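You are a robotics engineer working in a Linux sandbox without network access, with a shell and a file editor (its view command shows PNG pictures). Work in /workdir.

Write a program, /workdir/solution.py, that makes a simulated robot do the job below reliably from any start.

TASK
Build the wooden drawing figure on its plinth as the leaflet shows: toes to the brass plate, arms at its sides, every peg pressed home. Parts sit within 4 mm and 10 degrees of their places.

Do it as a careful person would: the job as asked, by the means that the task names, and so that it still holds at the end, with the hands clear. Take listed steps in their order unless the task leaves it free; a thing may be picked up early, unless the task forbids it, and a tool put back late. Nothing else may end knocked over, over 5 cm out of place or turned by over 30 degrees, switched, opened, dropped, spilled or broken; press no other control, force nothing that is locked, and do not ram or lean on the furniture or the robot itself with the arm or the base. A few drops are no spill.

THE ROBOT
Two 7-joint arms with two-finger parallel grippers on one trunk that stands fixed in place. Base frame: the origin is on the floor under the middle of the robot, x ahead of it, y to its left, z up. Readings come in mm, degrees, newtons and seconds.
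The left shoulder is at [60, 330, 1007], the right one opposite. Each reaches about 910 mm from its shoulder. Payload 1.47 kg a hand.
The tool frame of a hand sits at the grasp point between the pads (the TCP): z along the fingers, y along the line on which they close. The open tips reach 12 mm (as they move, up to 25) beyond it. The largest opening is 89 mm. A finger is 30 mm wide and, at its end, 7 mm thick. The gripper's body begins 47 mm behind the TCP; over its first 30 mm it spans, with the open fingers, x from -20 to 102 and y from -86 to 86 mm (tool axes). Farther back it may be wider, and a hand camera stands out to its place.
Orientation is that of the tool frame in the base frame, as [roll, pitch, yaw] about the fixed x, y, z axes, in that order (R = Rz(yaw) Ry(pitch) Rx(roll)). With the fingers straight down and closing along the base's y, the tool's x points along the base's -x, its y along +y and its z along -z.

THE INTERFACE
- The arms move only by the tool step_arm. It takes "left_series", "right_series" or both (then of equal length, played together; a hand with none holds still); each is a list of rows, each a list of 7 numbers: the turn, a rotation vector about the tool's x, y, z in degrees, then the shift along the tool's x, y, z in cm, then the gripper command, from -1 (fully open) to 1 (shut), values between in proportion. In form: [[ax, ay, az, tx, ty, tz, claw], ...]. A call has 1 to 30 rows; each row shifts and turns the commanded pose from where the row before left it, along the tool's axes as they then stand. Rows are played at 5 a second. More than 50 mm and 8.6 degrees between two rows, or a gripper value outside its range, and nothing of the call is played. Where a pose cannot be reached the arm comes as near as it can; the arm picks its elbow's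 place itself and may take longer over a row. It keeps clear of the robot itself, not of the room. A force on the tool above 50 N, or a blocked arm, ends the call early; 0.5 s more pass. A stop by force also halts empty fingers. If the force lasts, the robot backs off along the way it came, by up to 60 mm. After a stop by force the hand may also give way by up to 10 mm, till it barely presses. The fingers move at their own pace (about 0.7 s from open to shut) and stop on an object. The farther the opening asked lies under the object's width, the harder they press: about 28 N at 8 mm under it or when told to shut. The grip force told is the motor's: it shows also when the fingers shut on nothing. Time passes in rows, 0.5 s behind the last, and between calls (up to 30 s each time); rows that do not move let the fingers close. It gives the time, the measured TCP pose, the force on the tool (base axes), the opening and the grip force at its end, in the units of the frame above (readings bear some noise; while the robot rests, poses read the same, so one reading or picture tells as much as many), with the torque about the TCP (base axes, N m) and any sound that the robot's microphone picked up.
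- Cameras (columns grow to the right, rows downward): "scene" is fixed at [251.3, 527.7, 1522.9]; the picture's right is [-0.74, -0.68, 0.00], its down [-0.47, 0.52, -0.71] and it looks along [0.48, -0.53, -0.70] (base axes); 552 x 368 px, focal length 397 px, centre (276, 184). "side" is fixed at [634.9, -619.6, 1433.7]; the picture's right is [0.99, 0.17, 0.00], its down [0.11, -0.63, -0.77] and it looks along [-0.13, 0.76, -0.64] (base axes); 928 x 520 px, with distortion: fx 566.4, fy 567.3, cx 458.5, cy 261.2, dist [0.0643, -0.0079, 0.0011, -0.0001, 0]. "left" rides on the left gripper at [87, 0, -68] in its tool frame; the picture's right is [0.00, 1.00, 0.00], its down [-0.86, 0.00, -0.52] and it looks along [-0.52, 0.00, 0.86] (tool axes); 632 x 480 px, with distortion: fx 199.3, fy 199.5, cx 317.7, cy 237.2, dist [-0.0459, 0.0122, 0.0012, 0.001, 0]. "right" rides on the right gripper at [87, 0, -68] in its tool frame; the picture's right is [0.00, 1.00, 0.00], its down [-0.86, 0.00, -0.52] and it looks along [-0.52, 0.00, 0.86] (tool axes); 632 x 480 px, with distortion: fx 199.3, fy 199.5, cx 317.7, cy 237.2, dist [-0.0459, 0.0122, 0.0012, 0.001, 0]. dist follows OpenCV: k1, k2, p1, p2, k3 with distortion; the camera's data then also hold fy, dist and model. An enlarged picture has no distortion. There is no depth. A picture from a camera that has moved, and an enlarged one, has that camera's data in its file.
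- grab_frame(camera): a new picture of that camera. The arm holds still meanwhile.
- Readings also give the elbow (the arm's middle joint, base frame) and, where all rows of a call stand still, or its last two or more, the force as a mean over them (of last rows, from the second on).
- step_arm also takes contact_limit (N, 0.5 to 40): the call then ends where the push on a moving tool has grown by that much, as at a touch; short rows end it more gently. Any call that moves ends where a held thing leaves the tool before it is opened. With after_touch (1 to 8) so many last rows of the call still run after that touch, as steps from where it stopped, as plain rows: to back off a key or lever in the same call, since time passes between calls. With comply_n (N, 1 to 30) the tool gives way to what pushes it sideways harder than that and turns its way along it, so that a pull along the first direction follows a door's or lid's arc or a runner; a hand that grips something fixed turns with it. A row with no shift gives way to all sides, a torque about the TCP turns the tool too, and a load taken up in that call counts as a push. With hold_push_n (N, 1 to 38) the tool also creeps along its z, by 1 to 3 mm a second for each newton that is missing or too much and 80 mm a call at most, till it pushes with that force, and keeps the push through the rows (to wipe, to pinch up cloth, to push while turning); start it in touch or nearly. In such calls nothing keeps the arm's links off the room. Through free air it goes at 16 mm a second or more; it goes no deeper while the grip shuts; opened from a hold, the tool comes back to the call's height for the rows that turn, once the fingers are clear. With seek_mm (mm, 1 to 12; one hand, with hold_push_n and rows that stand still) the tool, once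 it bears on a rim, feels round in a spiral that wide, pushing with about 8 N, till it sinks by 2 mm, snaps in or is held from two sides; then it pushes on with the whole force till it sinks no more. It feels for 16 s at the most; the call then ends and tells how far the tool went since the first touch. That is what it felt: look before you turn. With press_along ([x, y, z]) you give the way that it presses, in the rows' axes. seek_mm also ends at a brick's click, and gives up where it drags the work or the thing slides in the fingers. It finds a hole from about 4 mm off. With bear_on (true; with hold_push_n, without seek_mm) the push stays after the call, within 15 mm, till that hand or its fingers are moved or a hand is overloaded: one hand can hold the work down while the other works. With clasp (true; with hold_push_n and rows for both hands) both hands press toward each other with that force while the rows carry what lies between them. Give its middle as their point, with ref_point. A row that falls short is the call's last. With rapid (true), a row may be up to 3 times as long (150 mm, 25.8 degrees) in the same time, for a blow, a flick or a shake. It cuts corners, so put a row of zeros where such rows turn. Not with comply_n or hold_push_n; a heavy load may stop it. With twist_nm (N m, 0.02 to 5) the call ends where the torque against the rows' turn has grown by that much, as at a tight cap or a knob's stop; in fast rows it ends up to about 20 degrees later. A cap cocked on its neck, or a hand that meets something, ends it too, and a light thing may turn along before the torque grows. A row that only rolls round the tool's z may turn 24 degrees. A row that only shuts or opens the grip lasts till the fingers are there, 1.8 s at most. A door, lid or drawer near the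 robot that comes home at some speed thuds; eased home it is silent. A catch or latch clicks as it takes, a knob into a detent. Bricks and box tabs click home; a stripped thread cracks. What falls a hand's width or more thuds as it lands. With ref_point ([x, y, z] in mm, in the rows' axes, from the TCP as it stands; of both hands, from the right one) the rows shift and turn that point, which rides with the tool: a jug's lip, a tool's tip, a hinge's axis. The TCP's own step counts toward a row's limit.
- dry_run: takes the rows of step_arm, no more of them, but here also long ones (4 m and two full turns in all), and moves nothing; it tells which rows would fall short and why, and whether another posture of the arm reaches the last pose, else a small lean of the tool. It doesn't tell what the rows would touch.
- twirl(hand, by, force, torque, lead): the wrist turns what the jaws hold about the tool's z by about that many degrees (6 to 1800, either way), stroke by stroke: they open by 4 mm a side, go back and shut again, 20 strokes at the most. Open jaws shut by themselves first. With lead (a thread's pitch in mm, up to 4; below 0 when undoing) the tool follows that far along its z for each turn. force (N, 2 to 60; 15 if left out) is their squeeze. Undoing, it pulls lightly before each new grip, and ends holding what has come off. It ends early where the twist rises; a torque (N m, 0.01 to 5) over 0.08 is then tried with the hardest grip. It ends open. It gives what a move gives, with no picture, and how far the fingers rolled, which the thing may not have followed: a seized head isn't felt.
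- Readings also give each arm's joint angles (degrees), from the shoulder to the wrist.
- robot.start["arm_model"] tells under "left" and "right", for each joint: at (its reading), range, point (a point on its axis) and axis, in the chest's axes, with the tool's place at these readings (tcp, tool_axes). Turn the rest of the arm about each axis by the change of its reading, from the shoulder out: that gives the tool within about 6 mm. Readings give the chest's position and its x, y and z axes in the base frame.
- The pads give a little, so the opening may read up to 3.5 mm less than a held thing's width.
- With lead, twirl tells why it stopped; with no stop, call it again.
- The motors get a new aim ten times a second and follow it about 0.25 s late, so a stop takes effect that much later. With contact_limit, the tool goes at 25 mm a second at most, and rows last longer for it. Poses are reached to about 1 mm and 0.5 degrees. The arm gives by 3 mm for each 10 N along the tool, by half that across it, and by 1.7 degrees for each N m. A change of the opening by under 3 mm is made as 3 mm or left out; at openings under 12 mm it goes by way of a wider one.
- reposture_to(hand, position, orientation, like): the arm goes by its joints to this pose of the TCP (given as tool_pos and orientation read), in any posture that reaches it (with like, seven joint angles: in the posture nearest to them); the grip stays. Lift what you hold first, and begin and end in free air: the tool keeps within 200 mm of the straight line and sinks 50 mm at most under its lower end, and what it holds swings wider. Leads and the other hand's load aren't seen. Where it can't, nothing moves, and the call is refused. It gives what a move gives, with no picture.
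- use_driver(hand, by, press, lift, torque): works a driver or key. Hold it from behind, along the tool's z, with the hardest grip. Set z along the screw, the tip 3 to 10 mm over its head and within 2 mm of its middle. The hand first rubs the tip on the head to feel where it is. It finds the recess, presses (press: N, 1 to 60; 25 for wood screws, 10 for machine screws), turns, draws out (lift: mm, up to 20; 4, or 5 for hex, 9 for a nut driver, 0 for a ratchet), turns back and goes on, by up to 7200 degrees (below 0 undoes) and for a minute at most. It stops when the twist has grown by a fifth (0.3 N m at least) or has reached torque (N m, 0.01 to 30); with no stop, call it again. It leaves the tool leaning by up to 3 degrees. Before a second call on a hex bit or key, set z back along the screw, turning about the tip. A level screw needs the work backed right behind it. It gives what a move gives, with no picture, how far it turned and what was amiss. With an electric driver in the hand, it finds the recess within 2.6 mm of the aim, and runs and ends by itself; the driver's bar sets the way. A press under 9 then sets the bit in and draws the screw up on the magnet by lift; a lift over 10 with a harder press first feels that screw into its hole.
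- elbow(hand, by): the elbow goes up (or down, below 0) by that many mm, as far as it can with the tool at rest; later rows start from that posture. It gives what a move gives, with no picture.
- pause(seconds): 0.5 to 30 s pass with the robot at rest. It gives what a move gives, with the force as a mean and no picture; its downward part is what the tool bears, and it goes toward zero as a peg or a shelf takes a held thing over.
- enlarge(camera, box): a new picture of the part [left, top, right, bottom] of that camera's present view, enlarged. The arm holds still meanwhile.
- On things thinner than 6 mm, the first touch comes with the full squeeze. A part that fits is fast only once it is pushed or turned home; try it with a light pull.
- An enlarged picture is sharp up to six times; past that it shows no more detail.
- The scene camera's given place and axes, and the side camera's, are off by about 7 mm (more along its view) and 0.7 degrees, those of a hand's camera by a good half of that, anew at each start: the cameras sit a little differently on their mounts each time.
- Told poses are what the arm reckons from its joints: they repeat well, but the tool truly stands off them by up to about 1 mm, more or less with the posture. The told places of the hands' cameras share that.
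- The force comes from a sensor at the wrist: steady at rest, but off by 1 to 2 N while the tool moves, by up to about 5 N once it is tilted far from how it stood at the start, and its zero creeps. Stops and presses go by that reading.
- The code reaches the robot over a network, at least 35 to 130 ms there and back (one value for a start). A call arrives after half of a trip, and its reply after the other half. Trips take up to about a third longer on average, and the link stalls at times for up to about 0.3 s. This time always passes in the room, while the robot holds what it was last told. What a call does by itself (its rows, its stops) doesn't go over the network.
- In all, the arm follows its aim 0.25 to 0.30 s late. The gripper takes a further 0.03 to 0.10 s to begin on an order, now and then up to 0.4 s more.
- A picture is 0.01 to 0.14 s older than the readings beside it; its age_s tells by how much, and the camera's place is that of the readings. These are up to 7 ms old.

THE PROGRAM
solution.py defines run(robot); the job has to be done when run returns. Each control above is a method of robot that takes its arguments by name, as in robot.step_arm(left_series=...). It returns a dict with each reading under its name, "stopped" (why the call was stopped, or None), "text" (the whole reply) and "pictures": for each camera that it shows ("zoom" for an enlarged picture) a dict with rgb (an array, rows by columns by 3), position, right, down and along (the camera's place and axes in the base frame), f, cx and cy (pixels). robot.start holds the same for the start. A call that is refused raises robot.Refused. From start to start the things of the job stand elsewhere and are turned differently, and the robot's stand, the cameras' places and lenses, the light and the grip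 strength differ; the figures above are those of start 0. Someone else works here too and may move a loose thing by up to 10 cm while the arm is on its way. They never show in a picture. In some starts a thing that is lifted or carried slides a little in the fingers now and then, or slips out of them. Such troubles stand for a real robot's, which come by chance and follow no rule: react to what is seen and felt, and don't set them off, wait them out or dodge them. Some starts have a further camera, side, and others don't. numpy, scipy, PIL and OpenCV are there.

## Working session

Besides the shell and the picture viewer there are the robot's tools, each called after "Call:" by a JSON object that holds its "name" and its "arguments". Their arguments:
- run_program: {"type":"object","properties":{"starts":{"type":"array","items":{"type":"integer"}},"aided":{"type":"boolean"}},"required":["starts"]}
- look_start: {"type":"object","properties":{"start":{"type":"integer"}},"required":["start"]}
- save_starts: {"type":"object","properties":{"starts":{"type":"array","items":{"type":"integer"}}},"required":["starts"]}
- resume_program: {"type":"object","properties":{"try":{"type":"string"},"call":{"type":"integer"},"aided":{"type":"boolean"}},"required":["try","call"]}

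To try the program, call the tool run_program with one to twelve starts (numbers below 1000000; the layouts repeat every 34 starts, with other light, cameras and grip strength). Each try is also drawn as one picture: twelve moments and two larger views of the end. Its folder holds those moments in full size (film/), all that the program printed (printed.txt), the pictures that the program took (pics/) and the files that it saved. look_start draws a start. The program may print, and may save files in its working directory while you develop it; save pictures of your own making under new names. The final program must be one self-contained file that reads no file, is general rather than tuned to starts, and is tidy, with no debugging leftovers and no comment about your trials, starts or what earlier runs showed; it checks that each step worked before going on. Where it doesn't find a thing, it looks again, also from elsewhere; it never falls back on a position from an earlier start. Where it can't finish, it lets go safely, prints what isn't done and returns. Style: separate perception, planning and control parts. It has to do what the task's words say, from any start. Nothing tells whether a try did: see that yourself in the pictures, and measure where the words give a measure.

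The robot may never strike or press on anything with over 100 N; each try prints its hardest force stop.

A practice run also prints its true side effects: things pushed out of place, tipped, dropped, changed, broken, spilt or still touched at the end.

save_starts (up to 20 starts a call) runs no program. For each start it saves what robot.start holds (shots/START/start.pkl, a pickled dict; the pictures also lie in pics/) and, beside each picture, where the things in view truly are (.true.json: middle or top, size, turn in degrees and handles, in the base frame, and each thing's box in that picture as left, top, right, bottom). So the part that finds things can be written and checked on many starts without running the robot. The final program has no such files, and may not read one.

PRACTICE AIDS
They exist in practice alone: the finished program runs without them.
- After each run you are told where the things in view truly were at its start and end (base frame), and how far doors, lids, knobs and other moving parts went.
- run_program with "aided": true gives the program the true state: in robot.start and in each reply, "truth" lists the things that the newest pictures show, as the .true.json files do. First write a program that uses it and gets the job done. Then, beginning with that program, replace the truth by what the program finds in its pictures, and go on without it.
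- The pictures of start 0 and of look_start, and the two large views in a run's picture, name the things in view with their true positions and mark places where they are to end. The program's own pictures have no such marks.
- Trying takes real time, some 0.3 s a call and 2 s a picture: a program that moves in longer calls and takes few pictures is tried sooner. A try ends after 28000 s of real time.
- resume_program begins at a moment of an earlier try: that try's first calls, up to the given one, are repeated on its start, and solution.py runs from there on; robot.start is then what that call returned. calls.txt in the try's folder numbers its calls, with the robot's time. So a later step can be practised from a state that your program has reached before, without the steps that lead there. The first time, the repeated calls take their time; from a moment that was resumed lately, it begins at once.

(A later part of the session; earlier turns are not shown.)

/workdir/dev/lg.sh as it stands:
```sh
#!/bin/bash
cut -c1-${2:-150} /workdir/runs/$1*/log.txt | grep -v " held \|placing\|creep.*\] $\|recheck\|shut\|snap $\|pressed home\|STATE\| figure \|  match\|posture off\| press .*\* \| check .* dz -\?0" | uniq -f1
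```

Call:
{"name": "run_program", "arguments": {"starts": [70,72,74,75,76,78,79,80,81,83,89,95], "aided": true}}

```text
start 70: the program ran to its end; ended at 1703 s after 1333 calls; force stops 0; side effects: none; picture: runs/039_start70/film.png
truly, at the start (base frame, mm): figure plinth middle [589.0, -20.0, 749.0], turned -103.0 degrees; wooden pelvis middle [567.0, -171.0, 770.0], turned -89.0 degrees; wooden arm middle [634.0, -180.0, 840.0], turned 91.0 degrees; wooden arm middle [635.0, -239.0, 840.0], turned -89.0 degrees; wooden foot middle [480.0, 89.0, 749.0], turned -8.0 degrees; wooden shin middle [611.0, 289.0, 749.0], turned 81.0 degrees; wooden thigh middle [620.0, 220.0, 786.0], turned -90.0 degrees; wooden foot middle [506.0, 140.0, 764.0], turned -90.0 degrees; wooden shin middle [620.0, 140.0, 785.0], turned -90.0 degrees; wooden thigh middle [525.0, 281.0, 752.0], turned 57.0 degrees; waist ball middle [509.0, -157.0, 763.0], turned -89.0 degrees; wooden chest piece middle [692.0, -300.0, 754.0], turned -35.0 degrees; wooden neck middle [510.0, -212.0, 760.0], turned -89.0 degrees; wooden head middle [512.0, -267.0, 771.0], turned -89.0 degrees; leg board middle [565.0, 180.0, 748.0], turned -90.0 degrees; trunk board middle [568.0, -211.0, 821.0], turned -89.0 degrees
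truly, at the end (base frame, mm): figure plinth middle [588.0, -20.0, 749.0], turned -103.0 degrees; wooden pelvis middle [588.0, -20.0, 923.0], turned 77.0 degrees; wooden arm middle [582.0, -50.0, 956.0], turned -103.0 degrees; wooden arm middle [595.0, 9.0, 956.0], turned 77.0 degrees; wooden foot middle [574.0, -33.0, 765.0], turned -105.0 degrees; wooden shin middle [585.0, -36.0, 808.0], turned -153.0 degrees; wooden thigh middle [592.0, -5.0, 873.0], turned -118.0 degrees; wooden foot middle [581.0, -2.0, 765.0], turned -103.0 degrees; wooden shin middle [592.0, -5.0, 808.0], turned -110.0 degrees; wooden thigh middle [585.0, -36.0, 873.0], turned -179.0 degrees; waist ball middle [588.0, -20.0, 950.0], turned -73.0 degrees; wooden chest piece middle [588.0, -20.0, 991.0], turned 77.0 degrees; wooden neck middle [588.0, -21.0, 1022.0], turned 17.0 degrees; wooden head middle [588.0, -20.0, 1048.0], turned -103.0 degrees; trunk board middle [565.0, -211.0, 821.0], turned -90.0 degrees
thigh: the fingers did not take it as planned
thigh: the right arm was held up: None
The figure is built.

start 72: the program ran to its end; ended at 1720 s after 1346 calls; force stops 0; side effects: none; picture: runs/039_start72/film.png
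truly, at the start (base frame, mm): figure plinth middle [595.0, -59.0, 749.0], turned -102.0 degrees; wooden pelvis middle [564.0, -212.0, 770.0], turned -87.0 degrees; wooden arm middle [630.0, -219.0, 840.0], turned 93.0 degrees; wooden arm middle [633.0, -278.0, 840.0], turned -87.0 degrees; wooden foot middle [502.0, 174.0, 764.0], turned -89.0 degrees; wooden shin middle [561.0, 175.0, 785.0], turned -89.0 degrees; wooden thigh middle [616.0, 176.0, 786.0], turned -89.0 degrees; wooden foot middle [458.0, 213.0, 749.0], turned 126.0 degrees; wooden shin middle [459.0, 70.0, 749.0], turned -167.0 degrees; wooden thigh middle [620.0, 239.0, 752.0], turned 81.0 degrees; waist ball middle [453.0, -202.0, 755.0], turned -136.0 degrees; wooden chest piece middle [657.0, -366.0, 754.0], turned 115.0 degrees; wooden neck middle [508.0, -254.0, 760.0], turned -87.0 degrees; wooden head middle [510.0, -309.0, 771.0], turned -87.0 degrees; leg board middle [562.0, 135.0, 748.0], turned -89.0 degrees; trunk board middle [566.0, -252.0, 821.0], turned -87.0 degrees
truly, at the end (base frame, mm): figure plinth middle [595.0, -59.0, 749.0], turned -102.0 degrees; wooden pelvis middle [595.0, -59.0, 923.0], turned 79.0 degrees; wooden arm middle [600.0, -29.0, 956.0], turned 81.0 degrees; wooden arm middle [590.0, -88.0, 956.0], turned -101.0 degrees; wooden foot middle [588.0, -41.0, 765.0], turned -102.0 degrees; wooden shin middle [598.0, -43.0, 808.0], turned -117.0 degrees; wooden thigh middle [598.0, -43.0, 873.0], turned -117.0 degrees; wooden foot middle [582.0, -72.0, 765.0], turned -103.0 degrees; wooden shin middle [592.0, -74.0, 808.0], turned 19.0 degrees; wooden thigh middle [592.0, -74.0, 873.0], turned 64.0 degrees; waist ball middle [595.0, -59.0, 950.0], turned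 -138.0 degrees; wooden chest piece middle [595.0, -59.0, 991.0], turned 81.0 degrees; wooden neck middle [595.0, -59.0, 1022.0], turned 78.0 degrees; wooden head middle [595.0, -58.0, 1048.0], turned -114.0 degrees; trunk board middle [565.0, -252.0, 821.0], turned -87.0 degrees
foot: it can't be placed from this grip
The figure is built.

start 74: the program ran to its end; ended at 1645 s after 1266 calls; force stops 0; side effects: none; picture: runs/039_start74/film.png
truly, at the start (base frame, mm): figure plinth middle [692.0, 76.0, 749.0], turned -92.0 degrees; wooden pelvis middle [641.0, -74.0, 770.0], turned -82.0 degrees; wooden arm middle [708.0, -76.0, 840.0], turned 98.0 degrees; wooden arm middle [716.0, -134.0, 840.0], turned -82.0 degrees; wooden foot middle [577.0, 193.0, 749.0], turned -18.0 degrees; wooden shin middle [565.0, 350.0, 749.0], turned 152.0 degrees; wooden thigh middle [720.0, 320.0, 786.0], turned -90.0 degrees; wooden foot middle [606.0, 240.0, 764.0], turned -90.0 degrees; wooden shin middle [731.0, 386.0, 749.0], turned 156.0 degrees; wooden thigh middle [615.0, 386.0, 752.0], turned 95.0 degrees; waist ball middle [582.0, -67.0, 763.0], turned -82.0 degrees; wooden chest piece middle [696.0, -214.0, 756.0], turned 98.0 degrees; wooden neck middle [589.0, -122.0, 760.0], turned -82.0 degrees; wooden head middle [597.0, -176.0, 771.0], turned -82.0 degrees
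truly, at the end (base frame, mm): figure plinth middle [691.0, 77.0, 749.0], turned -92.0 degrees; wooden pelvis middle [691.0, 77.0, 923.0], turned -92.0 degrees; wooden arm middle [693.0, 106.0, 956.0], turned 88.0 degrees; wooden arm middle [690.0, 47.0, 956.0], turned -91.0 degrees; wooden foot middle [680.0, 61.0, 765.0], turned -92.0 degrees; wooden shin middle [691.0, 60.0, 808.0], turned -152.0 degrees; wooden thigh middle [692.0, 93.0, 873.0], turned -122.0 degrees; wooden foot middle [681.0, 93.0, 765.0], turned -92.0 degrees; wooden shin middle [692.0, 93.0, 808.0], turned 45.0 degrees; wooden thigh middle [691.0, 60.0, 873.0], turned 55.0 degrees; waist ball middle [691.0, 77.0, 950.0], turned -33.0 degrees; wooden chest piece middle [691.0, 77.0, 991.0], turned -93.0 degrees; wooden neck middle [691.0, 77.0, 1022.0], turned -78.0 degrees; wooden head middle [691.0, 76.0, 1048.0], turned -64.0 degrees
The figure is built.

start 75: the program ran to its end; ended at 1629 s after 1230 calls; force stops 0; side effects: none; picture: runs/039_start75/film.png
truly, at the start (base frame, mm): figure plinth middle [610.0, 45.0, 749.0], turned -86.0 degrees; wooden pelvis middle [539.0, -112.0, 770.0], turned -82.0 degrees; wooden arm middle [606.0, -113.0, 840.0], turned 98.0 degrees; wooden arm middle [614.0, -172.0, 840.0], turned -82.0 degrees; wooden foot middle [488.0, 309.0, 764.0], turned -18.0 degrees; wooden shin middle [565.0, 270.0, 785.0], turned -90.0 degrees; wooden thigh middle [620.0, 270.0, 786.0], turned -90.0 degrees; wooden foot middle [516.0, 124.0, 749.0], turned -139.0 degrees; wooden shin middle [620.0, 190.0, 785.0], turned -90.0 degrees; wooden thigh middle [573.0, 328.0, 752.0], turned -63.0 degrees; waist ball middle [480.0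, -105.0, 763.0], turned -82.0 degrees; wooden chest piece middle [550.0, -196.0, 784.0], turned -82.0 degrees; wooden neck middle [487.0, -159.0, 760.0], turned -82.0 degrees; wooden head middle [494.0, -214.0, 771.0], turned -82.0 degrees; trunk board middle [544.0, -152.0, 821.0], turned -82.0 degrees; leg board middle [565.0, 230.0, 748.0], turned -90.0 degrees
truly, at the end (base frame, mm): figure plinth middle [610.0, 44.0, 749.0], turned -86.0 degrees; wooden pelvis middle [609.0, 45.0, 923.0], turned -86.0 degrees; wooden arm middle [607.0, 75.0, 956.0], turned 94.0 degrees; wooden arm middle [611.0, 15.0, 956.0], turned -86.0 degrees; wooden foot middle [600.0, 28.0, 765.0], turned -86.0 degrees; wooden shin middle [611.0, 28.0, 808.0], turned -101.0 degrees; wooden thigh middle [610.0, 28.0, 873.0], turned -116.0 degrees; wooden foot middle [598.0, 59.0, 765.0], turned -85.0 degrees; wooden shin middle [608.0, 60.0, 808.0], turned -116.0 degrees; wooden thigh middle [608.0, 60.0, 873.0], turned -89.0 degrees; waist ball middle [609.0, 45.0, 950.0], turned -146.0 degrees; wooden chest piece middle [609.0, 45.0, 991.0], turned -86.0 degrees; wooden neck middle [609.0, 45.0, 1022.0], turned 63.0 degrees; wooden head middle [609.0, 45.0, 1048.0], turned -132.0 degrees; leg board middle [565.0, 227.0, 748.0], turned -90.0 degrees
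thigh: the fingers did not take it as planned
The figure is built.

start 76: the program ran to its end; ended at 2548 s after 1859 calls; force stops 0; side effects: none; picture: runs/039_start76/film.png
truly, at the start (base frame, mm): figure plinth middle [710.0, -125.0, 749.0], turned -88.0 degrees; wooden pelvis middle [675.0, -269.0, 770.0], turned -85.0 degrees; wooden arm middle [741.0, -274.0, 840.0], turned 95.0 degrees; wooden arm middle [746.0, -333.0, 840.0], turned -85.0 degrees; wooden foot middle [674.0, 200.0, 749.0], turned -10.0 degrees; wooden shin middle [653.0, 127.0, 785.0], turned -89.0 degrees; wooden thigh middle [708.0, 128.0, 786.0], turned -89.0 degrees; wooden foot middle [596.0, 45.0, 764.0], turned -89.0 degrees; wooden shin middle [588.0, -31.0, 749.0], turned -107.0 degrees; wooden thigh middle [631.0, 193.0, 752.0], turned 58.0 degrees; waist ball middle [616.0, -259.0, 763.0], turned -85.0 degrees; wooden chest piece middle [682.0, -353.0, 784.0], turned -85.0 degrees; wooden neck middle [620.0, -313.0, 760.0], turned -85.0 degrees; wooden head middle [625.0, -368.0, 771.0], turned -85.0 degrees; leg board middle [654.0, 87.0, 748.0], turned -89.0 degrees; trunk board middle [678.0, -309.0, 821.0], turned -85.0 degrees
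truly, at the end (base frame, mm): figure plinth middle [710.0, -125.0, 749.0], turned -88.0 degrees; wooden pelvis middle [710.0, -124.0, 923.0], turned 92.0 degrees; wooden arm middle [711.0, -154.0, 956.0], turned -88.0 degrees; wooden arm middle [662.0, -459.0, 755.0], turned -100.0 degrees; wooden foot middle [698.0, -109.0, 765.0], turned -87.0 degrees; wooden shin middle [710.0, -141.0, 808.0], turned -117.0 degrees; wooden thigh middle [710.0, -141.0, 873.0], turned -118.0 degrees; wooden foot middle [699.0, -141.0, 765.0], turned -88.0 degrees; wooden shin middle [709.0, -109.0, 808.0], turned 92.0 degrees; wooden thigh middle [709.0, -109.0, 873.0], turned 167.0 degrees; waist ball middle [710.0, -124.0, 950.0], turned 151.0 degrees; wooden chest piece middle [710.0, -125.0, 991.0], turned -88.0 degrees; wooden neck middle [710.0, -125.0, 1022.0], turned -43.0 degrees; wooden head middle [624.0, -368.0, 771.0], turned -85.0 degrees; trunk board middle [677.0, -309.0, 821.0], turned -85.0 degrees
arm: the fingers did not take it as planned
arm: there is no way to take it
arm: there is no way to take it
arm: there is no way to take it
arm: there is no way to take it
arm: it does not stand in its place
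ABORT

start 78: the program ran to its end; ended at 1537 s after 1207 calls; force stops 0; side effects: none; picture: runs/039_start78/film.png
truly, at the start (base frame, mm): figure plinth middle [646.0, -21.0, 749.0], turned -122.0 degrees; wooden pelvis middle [615.0, -160.0, 770.0], turned -90.0 degrees; wooden arm middle [681.0, -170.0, 840.0], turned 90.0 degrees; wooden arm middle [681.0, -230.0, 840.0], turned -90.0 degrees; wooden foot middle [556.0, 220.0, 764.0], turned -90.0 degrees; wooden shin middle [515.0, 262.0, 749.0], turned 130.0 degrees; wooden thigh middle [670.0, 220.0, 786.0], turned -90.0 degrees; wooden foot middle [556.0, 140.0, 764.0], turned -90.0 degrees; wooden shin middle [531.0, 82.0, 749.0], turned -142.0 degrees; wooden thigh middle [615.0, 140.0, 786.0], turned -90.0 degrees; waist ball middle [557.0, -145.0, 763.0], turned -90.0 degrees; wooden chest piece middle [650.0, -307.0, 756.0], turned -83.0 degrees; wooden neck middle [557.0, -200.0, 760.0], turned -90.0 degrees; wooden head middle [557.0, -255.0, 771.0], turned -90.0 degrees; trunk board middle [615.0, -200.0, 821.0], turned -90.0 degrees; leg board middle [615.0, 180.0, 748.0], turned -90.0 degrees
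truly, at the end (base frame, mm): figure plinth middle [646.0, -21.0, 749.0], turned -122.0 degrees; wooden pelvis middle [646.0, -21.0, 923.0], turned -122.0 degrees; wooden arm middle [661.0, 5.0, 956.0], turned 58.0 degrees; wooden arm middle [630.0, -46.0, 956.0], turned -122.0 degrees; wooden foot middle [645.0, -2.0, 765.0], turned -121.0 degrees; wooden shin middle [654.0, -7.0, 808.0], turned -152.0 degrees; wooden thigh middle [637.0, -35.0, 873.0], turned -3.0 degrees; wooden foot middle [628.0, -29.0, 765.0], turned -121.0 degrees; wooden shin middle [637.0, -35.0, 808.0], turned -151.0 degrees; wooden thigh middle [654.0, -7.0, 873.0], turned -107.0 degrees; waist ball middle [646.0, -21.0, 950.0], turned 73.0 degrees; wooden chest piece middle [646.0, -21.0, 991.0], turned 59.0 degrees; wooden neck middle [646.0, -21.0, 1022.0], turned -62.0 degrees; wooden head middle [645.0, -21.0, 1048.0], turned -65.0 degrees
pelvis: the right hand was held up: stopped in row 5 (right hand): the held thing left the tool; the commanded pose is now the measured one
pelvis: the right arm was held up: stopped (right hand): the held thing left the tool; the commanded pose is now the measured one
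The figure is built.

start 79: the program ran to its end; ended at 1704 s after 1362 calls; force stops 0; side effects: none; picture: runs/039_start79/film.png
truly, at the start (base frame, mm): figure plinth middle [713.0, 33.0, 749.0], turned -87.0 degrees; wooden pelvis middle [650.0, -109.0, 770.0], turned -93.0 degrees; wooden arm middle [715.0, -123.0, 840.0], turned 87.0 degrees; wooden arm middle [712.0, -182.0, 840.0], turned -93.0 degrees; wooden foot middle [657.0, 341.0, 749.0], turned 73.0 degrees; wooden shin middle [706.0, 356.0, 749.0], turned 87.0 degrees; wooden thigh middle [707.0, 287.0, 786.0], turned -85.0 degrees; wooden foot middle [532.0, 308.0, 749.0], turned 140.0 degrees; wooden shin middle [609.0, 130.0, 749.0], turned -84.0 degrees; wooden thigh middle [660.0, 202.0, 786.0], turned -85.0 degrees; waist ball middle [574.0, -46.0, 751.0], turned 129.0 degrees; wooden chest piece middle [637.0, -253.0, 764.0], turned -5.0 degrees; wooden neck middle [552.0, -100.0, 747.0], turned -115.0 degrees; wooden head middle [587.0, -201.0, 771.0], turned -93.0 degrees; trunk board middle [648.0, -149.0, 821.0], turned -93.0 degrees
truly, at the end (base frame, mm): figure plinth middle [713.0, 33.0, 749.0], turned -87.0 degrees; wooden pelvis middle [713.0, 33.0, 923.0], turned -87.0 degrees; wooden arm middle [712.0, 63.0, 956.0], turned 93.0 degrees; wooden arm middle [714.0, 3.0, 956.0], turned -88.0 degrees; wooden foot middle [701.0, 48.0, 765.0], turned -87.0 degrees; wooden shin middle [714.0, 17.0, 808.0], turned 71.0 degrees; wooden thigh middle [712.0, 49.0, 873.0], turned -130.0 degrees; wooden foot middle [703.0, 16.0, 765.0], turned -86.0 degrees; wooden shin middle [712.0, 49.0, 808.0], turned -21.0 degrees; wooden thigh middle [714.0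, 17.0, 873.0], turned -102.0 degrees; waist ball middle [713.0, 33.0, 950.0], turned 76.0 degrees; wooden chest piece middle [713.0, 33.0, 991.0], turned 93.0 degrees; wooden neck middle [713.0, 33.0, 1022.0], turned 107.0 degrees; wooden head middle [713.0, 33.0, 1048.0], turned -76.0 degrees
foot: there is no way to take it
shin: it is not where it was seen
The figure is built.

start 80: the program ran to its end; ended at 1761 s after 1277 calls; force stops 0; side effects: none; picture: runs/039_start80/film.png
truly, at the start (base frame, mm): figure plinth middle [693.0, 40.0, 749.0], turned -159.0 degrees; wooden pelvis middle [715.0, -110.0, 770.0], turned -90.0 degrees; wooden arm middle [781.0, -120.0, 840.0], turned 90.0 degrees; wooden arm middle [781.0, -180.0, 840.0], turned -90.0 degrees; wooden foot middle [634.0, 346.0, 749.0], turned 52.0 degrees; wooden shin middle [698.0, 279.0, 785.0], turned -85.0 degrees; wooden thigh middle [753.0, 285.0, 786.0], turned -85.0 degrees; wooden foot middle [604.0, 206.0, 749.0], turned -42.0 degrees; wooden shin middle [634.0, 136.0, 749.0], turned -64.0 degrees; wooden thigh middle [594.0, 294.0, 752.0], turned 164.0 degrees; waist ball middle [657.0, -95.0, 763.0], turned -90.0 degrees; wooden chest piece middle [802.0, -264.0, 755.0], turned -105.0 degrees; wooden neck middle [615.0, -166.0, 747.0], turned -99.0 degrees; wooden head middle [657.0, -205.0, 771.0], turned -90.0 degrees; leg board middle [702.0, 240.0, 748.0], turned -85.0 degrees
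truly, at the end (base frame, mm): figure plinth middle [693.0, 40.0, 749.0], turned -159.0 degrees; wooden pelvis middle [715.0, -110.0, 770.0], turned -90.0 degrees; wooden arm middle [781.0, -120.0, 840.0], turned 90.0 degrees; wooden arm middle [781.0, -180.0, 840.0], turned -90.0 degrees; wooden foot middle [654.0, 407.0, 749.0], turned 43.0 degrees; wooden shin middle [698.0, 279.0, 785.0], turned -85.0 degrees; wooden thigh middle [753.0, 285.0, 786.0], turned -85.0 degrees; wooden foot middle [748.0, 407.0, 749.0], turned 106.0 degrees; wooden shin middle [634.0, 136.0, 749.0], turned -64.0 degrees; wooden thigh middle [594.0, 294.0, 752.0], turned 164.0 degrees; waist ball middle [657.0, -95.0, 763.0], turned -90.0 degrees; wooden chest piece middle [802.0, -264.0, 755.0], turned -105.0 degrees; wooden neck middle [615.0, -166.0, 747.0], turned -99.0 degrees; wooden head middle [657.0, -205.0, 771.0], turned -90.0 degrees
foot: the left hand was held up: stopped in row 2 (left hand): the held thing left the tool; the commanded pose is now the measured one
foot: the left arm was held up: stopped (left hand): the held thing left the tool; the commanded pose is now the measured one
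foot: the left arm was held up: stopped (left hand): the held thing left the tool; the commanded pose is now the measured one
foot: it can't be placed from this grip
foot: it can't be placed from this grip
Not done. left foot: not pressed into its place; right foot: not pressed into its place; left shin: not pressed into its place; right shin: not pressed into its place; left thigh: not pressed into its place; right thigh: not pressed into its place; pelvis: not pressed into its place; waist ball: not pressed into its place; chest: not pressed into its place; neck: not pressed into its place; left arm: not pressed into its place; right arm: not pressed into its place; head: not pressed into its place.

start 81: the program ran to its end; ended at 1394 s after 1094 calls; force stops 0; side effects: none; picture: runs/039_start81/film.png
truly, at the start (base frame, mm): figure plinth middle [650.0, -65.0, 749.0], turned 152.0 degrees; wooden pelvis middle [665.0, -210.0, 770.0], turned -90.0 degrees; wooden arm middle [731.0, -220.0, 840.0], turned 90.0 degrees; wooden arm middle [731.0, -280.0, 840.0], turned -90.0 degrees; wooden foot middle [646.0, 245.0, 749.0], turned -42.0 degrees; wooden shin middle [579.0, 226.0, 749.0], turned -130.0 degrees; wooden thigh middle [720.0, 170.0, 786.0], turned -90.0 degrees; wooden foot middle [712.0, 235.0, 749.0], turned 59.0 degrees; wooden shin middle [720.0, 90.0, 785.0], turned -90.0 degrees; wooden thigh middle [665.0, 90.0, 786.0], turned -90.0 degrees; waist ball middle [607.0, -195.0, 763.0], turned -90.0 degrees; wooden chest piece middle [676.0, -305.0, 771.0], turned 60.0 degrees; wooden neck middle [618.0, -351.0, 747.0], turned 177.0 degrees; wooden head middle [607.0, -305.0, 771.0], turned -90.0 degrees;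 trunk board middle [665.0, -250.0, 821.0], turned -90.0 degrees
truly, at the end (base frame, mm): figure plinth middle [650.0, -65.0, 749.0], turned 152.0 degrees; wooden pelvis middle [650.0, -65.0, 923.0], turned -28.0 degrees; wooden arm middle [676.0, -79.0, 956.0], turned -28.0 degrees; wooden arm middle [624.0, -51.0, 956.0], turned 152.0 degrees; wooden foot middle [670.0, -63.0, 765.0], turned 152.0 degrees; wooden shin middle [636.0, -57.0, 808.0], turned 140.0 degrees; wooden thigh middle [636.0, -57.0, 873.0], turned -118.0 degrees; wooden foot middle [641.0, -48.0, 765.0], turned 153.0 degrees; wooden shin middle [664.0, -72.0, 808.0], turned -118.0 degrees; wooden thigh middle [664.0, -72.0, 873.0], turned -104.0 degrees; waist ball middle [650.0, -65.0, 950.0], turned -43.0 degrees; wooden chest piece middle [650.0, -65.0, 991.0], turned 152.0 degrees; wooden neck middle [650.0, -65.0, 1022.0], turned -105.0 degrees; wooden head middle [650.0, -65.0, 1048.0], turned -57.0 degrees
The figure is built.

start 83: the program ran to its end; ended at 1474 s after 1210 calls; force stops 0; side effects: none; picture: runs/039_start83/film.png
truly, at the start (base frame, mm): figure plinth middle [679.0, 13.0, 749.0], turned 1.0 degrees; wooden pelvis middle [654.0, -160.0, 770.0], turned -85.0 degrees; wooden arm middle [720.0, -165.0, 840.0], turned 95.0 degrees; wooden arm middle [725.0, -224.0, 840.0], turned -85.0 degrees; wooden foot middle [563.0, 238.0, 749.0], turned -50.0 degrees; wooden shin middle [665.0, 220.0, 785.0], turned -90.0 degrees; wooden thigh middle [720.0, 220.0, 786.0], turned -90.0 degrees; wooden foot middle [606.0, 140.0, 764.0], turned -90.0 degrees; wooden shin middle [720.0, 140.0, 785.0], turned -90.0 degrees; wooden thigh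 middle [558.0, 108.0, 752.0], turned 161.0 degrees; waist ball middle [595.0, -150.0, 763.0], turned -85.0 degrees; wooden chest piece middle [728.0, -305.0, 754.0], turned 89.0 degrees; wooden neck middle [599.0, -205.0, 760.0], turned -85.0 degrees; wooden head middle [604.0, -260.0, 771.0], turned -85.0 degrees; trunk board middle [657.0, -200.0, 821.0], turned -85.0 degrees
truly, at the end (base frame, mm): figure plinth middle [679.0, 13.0, 749.0], turned 1.0 degrees; wooden pelvis middle [678.0, 13.0, 923.0], turned 1.0 degrees; wooden arm middle [708.0, 14.0, 956.0], turned 2.0 degrees; wooden arm middle [649.0, 13.0, 956.0], turned -179.0 degrees; wooden foot middle [663.0, 2.0, 765.0], turned 1.0 degrees; wooden shin middle [695.0, 13.0, 808.0], turned -104.0 degrees; wooden thigh middle [695.0, 13.0, 873.0], turned -104.0 degrees; wooden foot middle [694.0, 2.0, 765.0], turned 0.0 degrees; wooden shin middle [663.0, 13.0, 808.0], turned -70.0 degrees; wooden thigh middle [662.0, 13.0, 873.0], turned -134.0 degrees; waist ball middle [678.0, 13.0, 950.0], turned -150.0 degrees; wooden chest piece middle [678.0, 13.0, 991.0], turned -179.0 degrees; wooden neck middle [678.0, 13.0, 1022.0], turned -90.0 degrees; wooden head middle [678.0, 13.0, 1048.0], turned -59.0 degrees
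The figure is built.

start 89: the program ran to its end; ended at 1533 s after 1184 calls; force stops 0; side effects: none; picture: runs/039_start89/film.png
truly, at the start (base frame, mm): figure plinth middle [635.0, 66.0, 749.0], turned -174.0 degrees; wooden pelvis middle [615.0, -67.0, 770.0], turned -87.0 degrees; wooden arm middle [682.0, -74.0, 840.0], turned 93.0 degrees; wooden arm middle [686.0, -133.0, 840.0], turned -87.0 degrees; wooden foot middle [691.0, 375.0, 749.0], turned -170.0 degrees; wooden shin middle [615.0, 320.0, 785.0], turned -90.0 degrees; wooden thigh middle [670.0, 320.0, 786.0], turned -90.0 degrees; wooden foot middle [556.0, 240.0, 764.0], turned -90.0 degrees; wooden shin middle [670.0, 240.0, 785.0], turned -90.0 degrees; wooden thigh middle [615.0, 240.0, 786.0], turned -90.0 degrees; waist ball middle [557.0, -56.0, 763.0], turned -87.0 degrees; wooden chest piece middle [634.0, -174.0, 771.0], turned -133.0 degrees; wooden neck middle [560.0, -111.0, 760.0], turned -87.0 degrees; wooden head middle [563.0, -165.0, 771.0], turned -87.0 degrees; leg board middle [615.0, 280.0, 748.0], turned -90.0 degrees; trunk board middle [618.0, -107.0, 821.0], turned -87.0 degrees
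truly, at the end (base frame, mm): figure plinth middle [635.0, 66.0, 749.0], turned -174.0 degrees; wooden pelvis middle [635.0, 66.0, 923.0], turned 7.0 degrees; wooden arm middle [665.0, 70.0, 956.0], turned 6.0 degrees; wooden arm middle [606.0, 62.0, 956.0], turned -170.0 degrees; wooden foot middle [618.0, 75.0, 765.0], turned -173.0 degrees; wooden shin middle [651.0, 68.0, 808.0], turned -112.0 degrees; wooden thigh middle [651.0, 68.0, 873.0], turned -129.0 degrees; wooden foot middle [650.0, 79.0, 765.0], turned -174.0 degrees; wooden shin middle [619.0, 64.0, 808.0], turned -38.0 degrees; wooden thigh middle [619.0, 64.0, 873.0], turned -98.0 degrees; waist ball middle [635.0, 66.0, 950.0], turned -38.0 degrees; wooden chest piece middle [635.0, 66.0, 991.0], turned -173.0 degrees; wooden neck middle [635.0, 66.0, 1022.0], turned 36.0 degrees; wooden head middle [635.0, 66.0, 1048.0], turned -56.0 degrees
thigh: the left arm was held up: None
pelvis: the left hand was held up: out of reach
The figure is built.

start 95: the program ran to its end; ended at 1519 s after 1166 calls; force stops 0; side effects: none; picture: runs/039_start95/film.png
truly, at the start (base frame, mm): figure plinth middle [660.0, 23.0, 749.0], turned -83.0 degrees; wooden pelvis middle [615.0, -110.0, 770.0], turned -90.0 degrees; wooden arm middle [681.0, -120.0, 840.0], turned 90.0 degrees; wooden arm middle [681.0, -180.0, 840.0], turned -90.0 degrees; wooden foot middle [628.0, 327.0, 749.0], turned 18.0 degrees; wooden shin middle [615.0, 250.0, 785.0], turned -90.0 degrees; wooden thigh middle [670.0, 250.0, 786.0], turned -90.0 degrees; wooden foot middle [537.0, 223.0, 764.0], turned 68.0 degrees; wooden shin middle [670.0, 170.0, 785.0], turned -90.0 degrees; wooden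 thigh middle [615.0, 170.0, 786.0], turned -90.0 degrees; waist ball middle [557.0, -95.0, 763.0], turned -90.0 degrees; wooden chest piece middle [658.0, -260.0, 754.0], turned -80.0 degrees; wooden neck middle [522.0, -152.0, 751.0], turned -110.0 degrees; wooden head middle [557.0, -205.0, 771.0], turned -90.0 degrees; trunk board middle [615.0, -150.0, 821.0], turned -90.0 degrees
truly, at the end (base frame, mm): figure plinth middle [659.0, 23.0, 749.0], turned -83.0 degrees; wooden pelvis middle [659.0, 23.0, 923.0], turned 97.0 degrees; wooden arm middle [656.0, 53.0, 956.0], turned 96.0 degrees; wooden arm middle [663.0, -7.0, 956.0], turned -82.0 degrees; wooden foot middle [647.0, 37.0, 765.0], turned -82.0 degrees; wooden shin middle [661.0, 7.0, 808.0], turned -112.0 degrees; wooden thigh middle [658.0, 39.0, 873.0], turned -112.0 degrees; wooden foot middle [651.0, 5.0, 765.0], turned -82.0 degrees; wooden shin middle [658.0, 39.0, 808.0], turned -112.0 degrees; wooden thigh middle [661.0, 7.0, 873.0], turned -113.0 degrees; waist ball middle [659.0, 23.0, 950.0], turned -173.0 degrees; wooden chest piece middle [659.0, 23.0, 991.0], turned -83.0 degrees; wooden neck middle [659.0, 23.0, 1022.0], turned 41.0 degrees; wooden head middle [659.0, 23.0, 1048.0], turned -70.0 degrees
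The figure is built.
```

```bash
cd /workdir; dev/lg.sh 039_start80 170 | head -60
```

```text
 215 surveyed cpu 31 missing [] plinth [694.2  39.1] -159.0 leaflet [935. 181.] -91
 215 PLAN foot lean 95 [634. 347. 749.] left MOVE cost 12.86 w 39.56 open 55.56 tilt 0 cpu 5
 240 LAY
 266 PLAN foot lean 95 [604. 207. 749.] left MOVE cost 13.04 w 39.49 open 55.49 tilt 0 cpu 2
 286 LAY
 312 PLAN foot lean 93 [657. 409. 749.] left MOVE cost 12.52 w 30.55 open 46.55 tilt 0 cpu 4
 331 LAY
 334 creep left [ 0.4  0.2 24.2] F [-0.1  0.2  0.2] STOP
 468 surveyed cpu 23 missing [] plinth [694.2  39.1] -159.0 leaflet [934. 181.] -90
 468 PLAN foot lean 92 [646. 413. 749.] left MOVE cost 12.53 w 30.96 open 46.96 tilt 0 cpu 4
 491 LAY [np.int64(45)]
 625 surveyed cpu 25 missing [] plinth [694.   39.2] -159.0 leaflet [933. 181.] -91
 625 PLAN foot lean 95 [665. 418. 749.] left MOVE cost 12.69 w 30.59 open 46.59 tilt 0 cpu 4
 654 LAY [np.int64(0)]
 660 creep left [ 0.   0.  -0.8] F [-0.2  0.3  0.7] STOP
 675 PLAN foot lean 93 [669. 430. 749.] left MOVE cost 12.50 w 30.43 open 46.43 tilt 0 cpu 4
 697 LAY [np.int64(-45)]
 704 creep left [ 0.  -0.  -0.4] F [0.  0.2 0.8] STOP
 836 surveyed cpu 27 missing [] plinth [694.3  39.4] -159.0 leaflet [934. 181.] -91
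 836 PLAN foot lean 93 [666. 420. 749.] left MOVE cost 12.60 w 30.94 open 46.94 tilt 0 cpu 4
 859 LAY [np.int64(45)]
 882 PLAN foot lean 93 [678. 436. 749.] left MOVE cost 12.82 w 30.97 open 46.97 tilt 0 cpu 3
 906 LAY [np.int64(0)]
 908    POSTURE OFF left [ -3.3   1.9   4.7  -2.5  -3.9   1.4 -27. ] from [ -19.3   42.5   12.2   86.5  -10.2   52.4 -113.1] like [-16.   40.6   7.6  88.9  -6.3  51.  -86
1040 surveyed cpu 32 missing [] plinth [694.1  39.2] -159.1 leaflet [935. 181.] -91
1040 PLAN foot lean 95 [680. 446. 749.] left MOVE cost 12.68 w 39.53 open 55.53 tilt 0 cpu 4
1064 LAY [np.int64(45)]
1084 PLAN foot lean 93 [685. 499. 749.] left MOVE cost 12.92 w 39.45 open 55.45 tilt 0 cpu 4
1113 LAY [np.int64(45)]
1120    POSTURE OFF left [  9.   -3.6 -10.5  -6.5  -0.   17.1 -13.5] from [-26.   32.6  10.1 102.6   8.8  30.4  99.3] like [-34.9  36.2  20.6 109.1   8.8  13.3 112.8] gap
1251 surveyed cpu 32 missing [] plinth [694.3  39.1] -159.0 leaflet [933. 182.] -91
1251 PLAN foot lean 94 [645. 519. 749.] left HANDOVER cost 18.81 w 30.00 open 46.00 tilt 5 cpu 1
1270 HANDOVER [687.   1. 866.] w 39.00 gap 1.08
1293 handed left
1293 >> foot: it can't be placed from this grip
1293 LAY
1333 PLAN foot lean 93 [655. 411. 749.] left HANDOVER cost 18.63 w 30.00 open 46.00 tilt 4 cpu 1
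1348 HANDOVER [686.   3. 864.] w 39.00 gap 2.55
1368 handed left
1368 HANDOVER [687.   2. 868.] w 39.00 gap 0.85
1383 handed left
1383 >> foot: it can't be placed from this grip
1383 LAY
1422 PLAN foot lean 93 [655. 411. 749.] left MOVE cost 12.59 w 39.23 open 55.23 tilt 0 cpu 4
1443 LAY [np.int64(-45)]
1471 PLAN foot lean 93 [664. 411. 749.] left MOVE cost 12.57 w 39.34 open 55.34 tilt 0 cpu 5
1492 LAY [np.int64(-45)]
1521 PLAN foot lean 92 [663. 412. 749.] left MOVE cost 12.57 w 31.01 open 47.01 tilt 0 cpu 4
1540 LAY [np.int64(0)]
1558 PLAN foot lean 93 [654. 407. 749.] left MOVE cost 12.65 w 31.02 open 47.02 tilt 0 cpu 4
1577 LAY [np.int64(-45)]
1730 surveyed cpu 31 missing [] plinth [694.   39.2] -159.0 leaflet [934. 182.] -91
1730 PLAN foot lean 93 [658. 419. 749.] left MOVE cost 12.56 w 31.01 open 47.01 tilt 0 cpu 4
1748 LAY [np.int64(0)]
1761 >> Not done. left foot: not pressed into its place; right foot: not pressed into its place; left shin: not pressed into its place; right shin: not pressed into its p
1761 real 1375 cpu 291
```

```bash
cd /workdir; awk '/DONE neck/{f=1} f' runs/039_start76/log.txt | cut -c1-170 | grep -v "  match\|STATE\|creep.*\] $" | head -70
```

```text
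1051 DONE neck
1051 PLAN arm lean 0 [ 747. -334.  841.] right MOVE cost 12.72 w 19.58 open 35.58 tilt 20 cpu 4
1074 recheck arm 0.57 [-0.3  0.6  0. ] [ 0.3  0.1 -2.1] v 105
1080 shut right 19.20
1084 LAY
1238 surveyed cpu 25 missing [] plinth [ 709.9 -125.4] -88.2 leaflet [884.  80.] -90
1238 PLAN arm lean 0 [ 741. -275.  841.] right MOVE cost 12.91 w 19.53 open 35.53 tilt 20 cpu 2
1253 recheck arm 0.74 [-0.1  1.8 -0.2] [ 0.1 -0.  -0.5] v 118
1258 shut right 19.20
1262 LAY
1377 recheck arm 0.64 [-0.6  0.1  0.2] [-0.4 -0.9 -0. ] v 121
1430 surveyed cpu 26 missing [] plinth [ 709.9 -125.3] -88.2 leaflet [884.  80.] -90
1430 PLAN arm lean 89 [ 629. -574.  748.] right HANDOVER cost 14.90 w 16.40 open 32.40 tilt 8 cpu 1
1440 recheck arm 0.83 [ 0.4 -1.   0.1] [ 0.4 -2.  -0.1] v 133
1446 shut right 15.90
1448 held arm 0.88 [0.2 0.1 0.1] [-0.  -0.8  0.1] v [134] cpu 0
1448 placing None
1448 HANDOVER [629.  29. 926.] w 19.60 gap 6.24
1474 held arm 0.74 [1.6 0.4 0.5] [ 1.  -0.1 -0.4] v [135, 136] cpu 0
1476 held arm 0.80 [ 0.2 -0.1  0.3] [ 1.4 -0.4 -0. ] v [137, 138] cpu 0
1480 shut left 19.20
1482 held arm 0.81 [ 0.4 -0.8  0. ] [-1.4  0.1  0.8] v [139] cpu 0
1482 handed left
1482 placing None
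1482 HANDOVER [578.  20. 898.] w 16.40 gap 5.32
1502 held arm 0.85 [-1.   1.5 -0.3] [-0.7  0.2 -0.3] v [140, 141] cpu 0
1504 held arm 0.85 [ 0.9  0.1 -0.1] [ 0.4 -0.2  0.2] v [142, 143] cpu 0
1508 shut right 15.60
1510 held arm 0.90 [ 0.   0.7 -0.2] [ 1.6  0.1 -0.7] v [144] cpu 0
1510 handed right
1510 placing ('right', 1.7, array([-0. ,  1. , -0.3]))
1538 held arm 0.73 [ 0.6 -0.4 -0.8] [-0.9 -0.5  0.5] v [145, 146, 147] cpu 0
1538 figure [0.2 1.5 0.8] 0.85 0.77 0.71 dev [ 0.3 -0.   0.4] v [145, 146, 147] eyes [(-89, 33), (114, -20), (-168, 9)]
1553 held arm 0.74 [0.  0.1 0.4] [0.1 0.2 0.4] v [148, 149, 150] cpu 0
1553 figure [-0.2 -0.2 -0.2] 0.82 0.79 0.70 dev [ 0.1 -0.4  0.3] v [148, 149, 150] eyes [(-89, 41), (-168, 9), (81, 43)]
1558 seated arm 0.71 [ 0.1  0.3 -0.2] [-1.   0.1  0.4] v [151, 152]
1558 held arm 0.78 [-0.3  0.2  0. ] [ 0.2 -1.8  0.2] v [153, 154] cpu 0
1558 figure [ 0.  -0.  -0.1] 0.85 0.77 0.72 dev [-0.  -0.4  0.1] v [153, 154] eyes [(-90, 35), (81, 43)]
1564 seated arm 0.65 [-0.1 -0.   0.4] [-1.4  0.1  0.7] v [155, 156]
1564 check left arm dz 0.4 yaw -0.7 v 156 0.66 cam [-0.1  0.1  0.2]
1568 shut right 0.00
1582 figure [-0.5 -1.4 -0.4] 0.79 0.80 dev [-0.4 -1.1  0.2] v [157] eyes [(22, 61)]
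1592    ! step_arm heard: snap 
1594 press 17 5.6:4 5.4:8 5.2:11 5.1:15 4.0:17* 4.6:1 lat 0.7 off [-0.8 -0.3]
1596 DONE left arm
1596 PLAN arm lean 88 [ 660. -463.  755.] right MOVE cost 14.27 w 29.81 open 45.81 tilt 20 cpu 0
1606 recheck arm 0.62 [0.3 0.9 0. ] [0.2 0.5 0.1] v 158
1612 shut right 13.60
1614 >> arm: the fingers did not take it as planned
1750 surveyed cpu 32 missing [] plinth [ 710.  -125.3] -88.3 leaflet [884.  79.] -90
1750 plan NONE
1750 >> arm: there is no way to take it
1835 recheck arm 0.61 [-0.4 -0.6  1. ] [0.7 0.  0. ] v 171
1835 surveyed cpu 11 missing [] plinth [ 709.8 -125.5] -88.4 leaflet [884.  80.] -90
1835 plan NONE
1835 >> arm: there is no way to take it
1919 recheck arm 0.67 [-0.4  1.3  1.2] [ 0.9 -0.1 -0. ] v 179
1919 surveyed cpu 11 missing [] plinth [ 709.9 -125.3] -88.2 leaflet [884.  80.] -90
1919 plan NONE
1919 >> arm: there is no way to take it
2008 recheck arm 0.72 [-1.   1.2  1.4] [ 0.2 -0.3  0.2] v 187
2008 surveyed cpu 11 missing [] plinth [ 709.8 -125.5] -88.3 leaflet [884.  80.] -90
2008 plan NONE
2008 >> arm: there is no way to take it
2096 recheck arm 0.64 [-0.1  1.7  0.8] [-1.4  0.1  0.1] v 195
2096 surveyed cpu 11 missing [] plinth [ 709.9 -125.2] -88.4 leaflet [884.  79.] -90
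2114 seated arm 0.23 [-0.8  1.8 -0.5] [  1.9  -0.8 -21. ] v [203]
2114 >> arm: it does not stand in its place
2201 recheck arm 0.62 [-0.9  1.6  1.4] [-0.5  0.4 -0.3] v 204
2201 surveyed cpu 10 missing [] plinth [ 709.9 -125.3] -88.3 leaflet [884.  79.] -90
```

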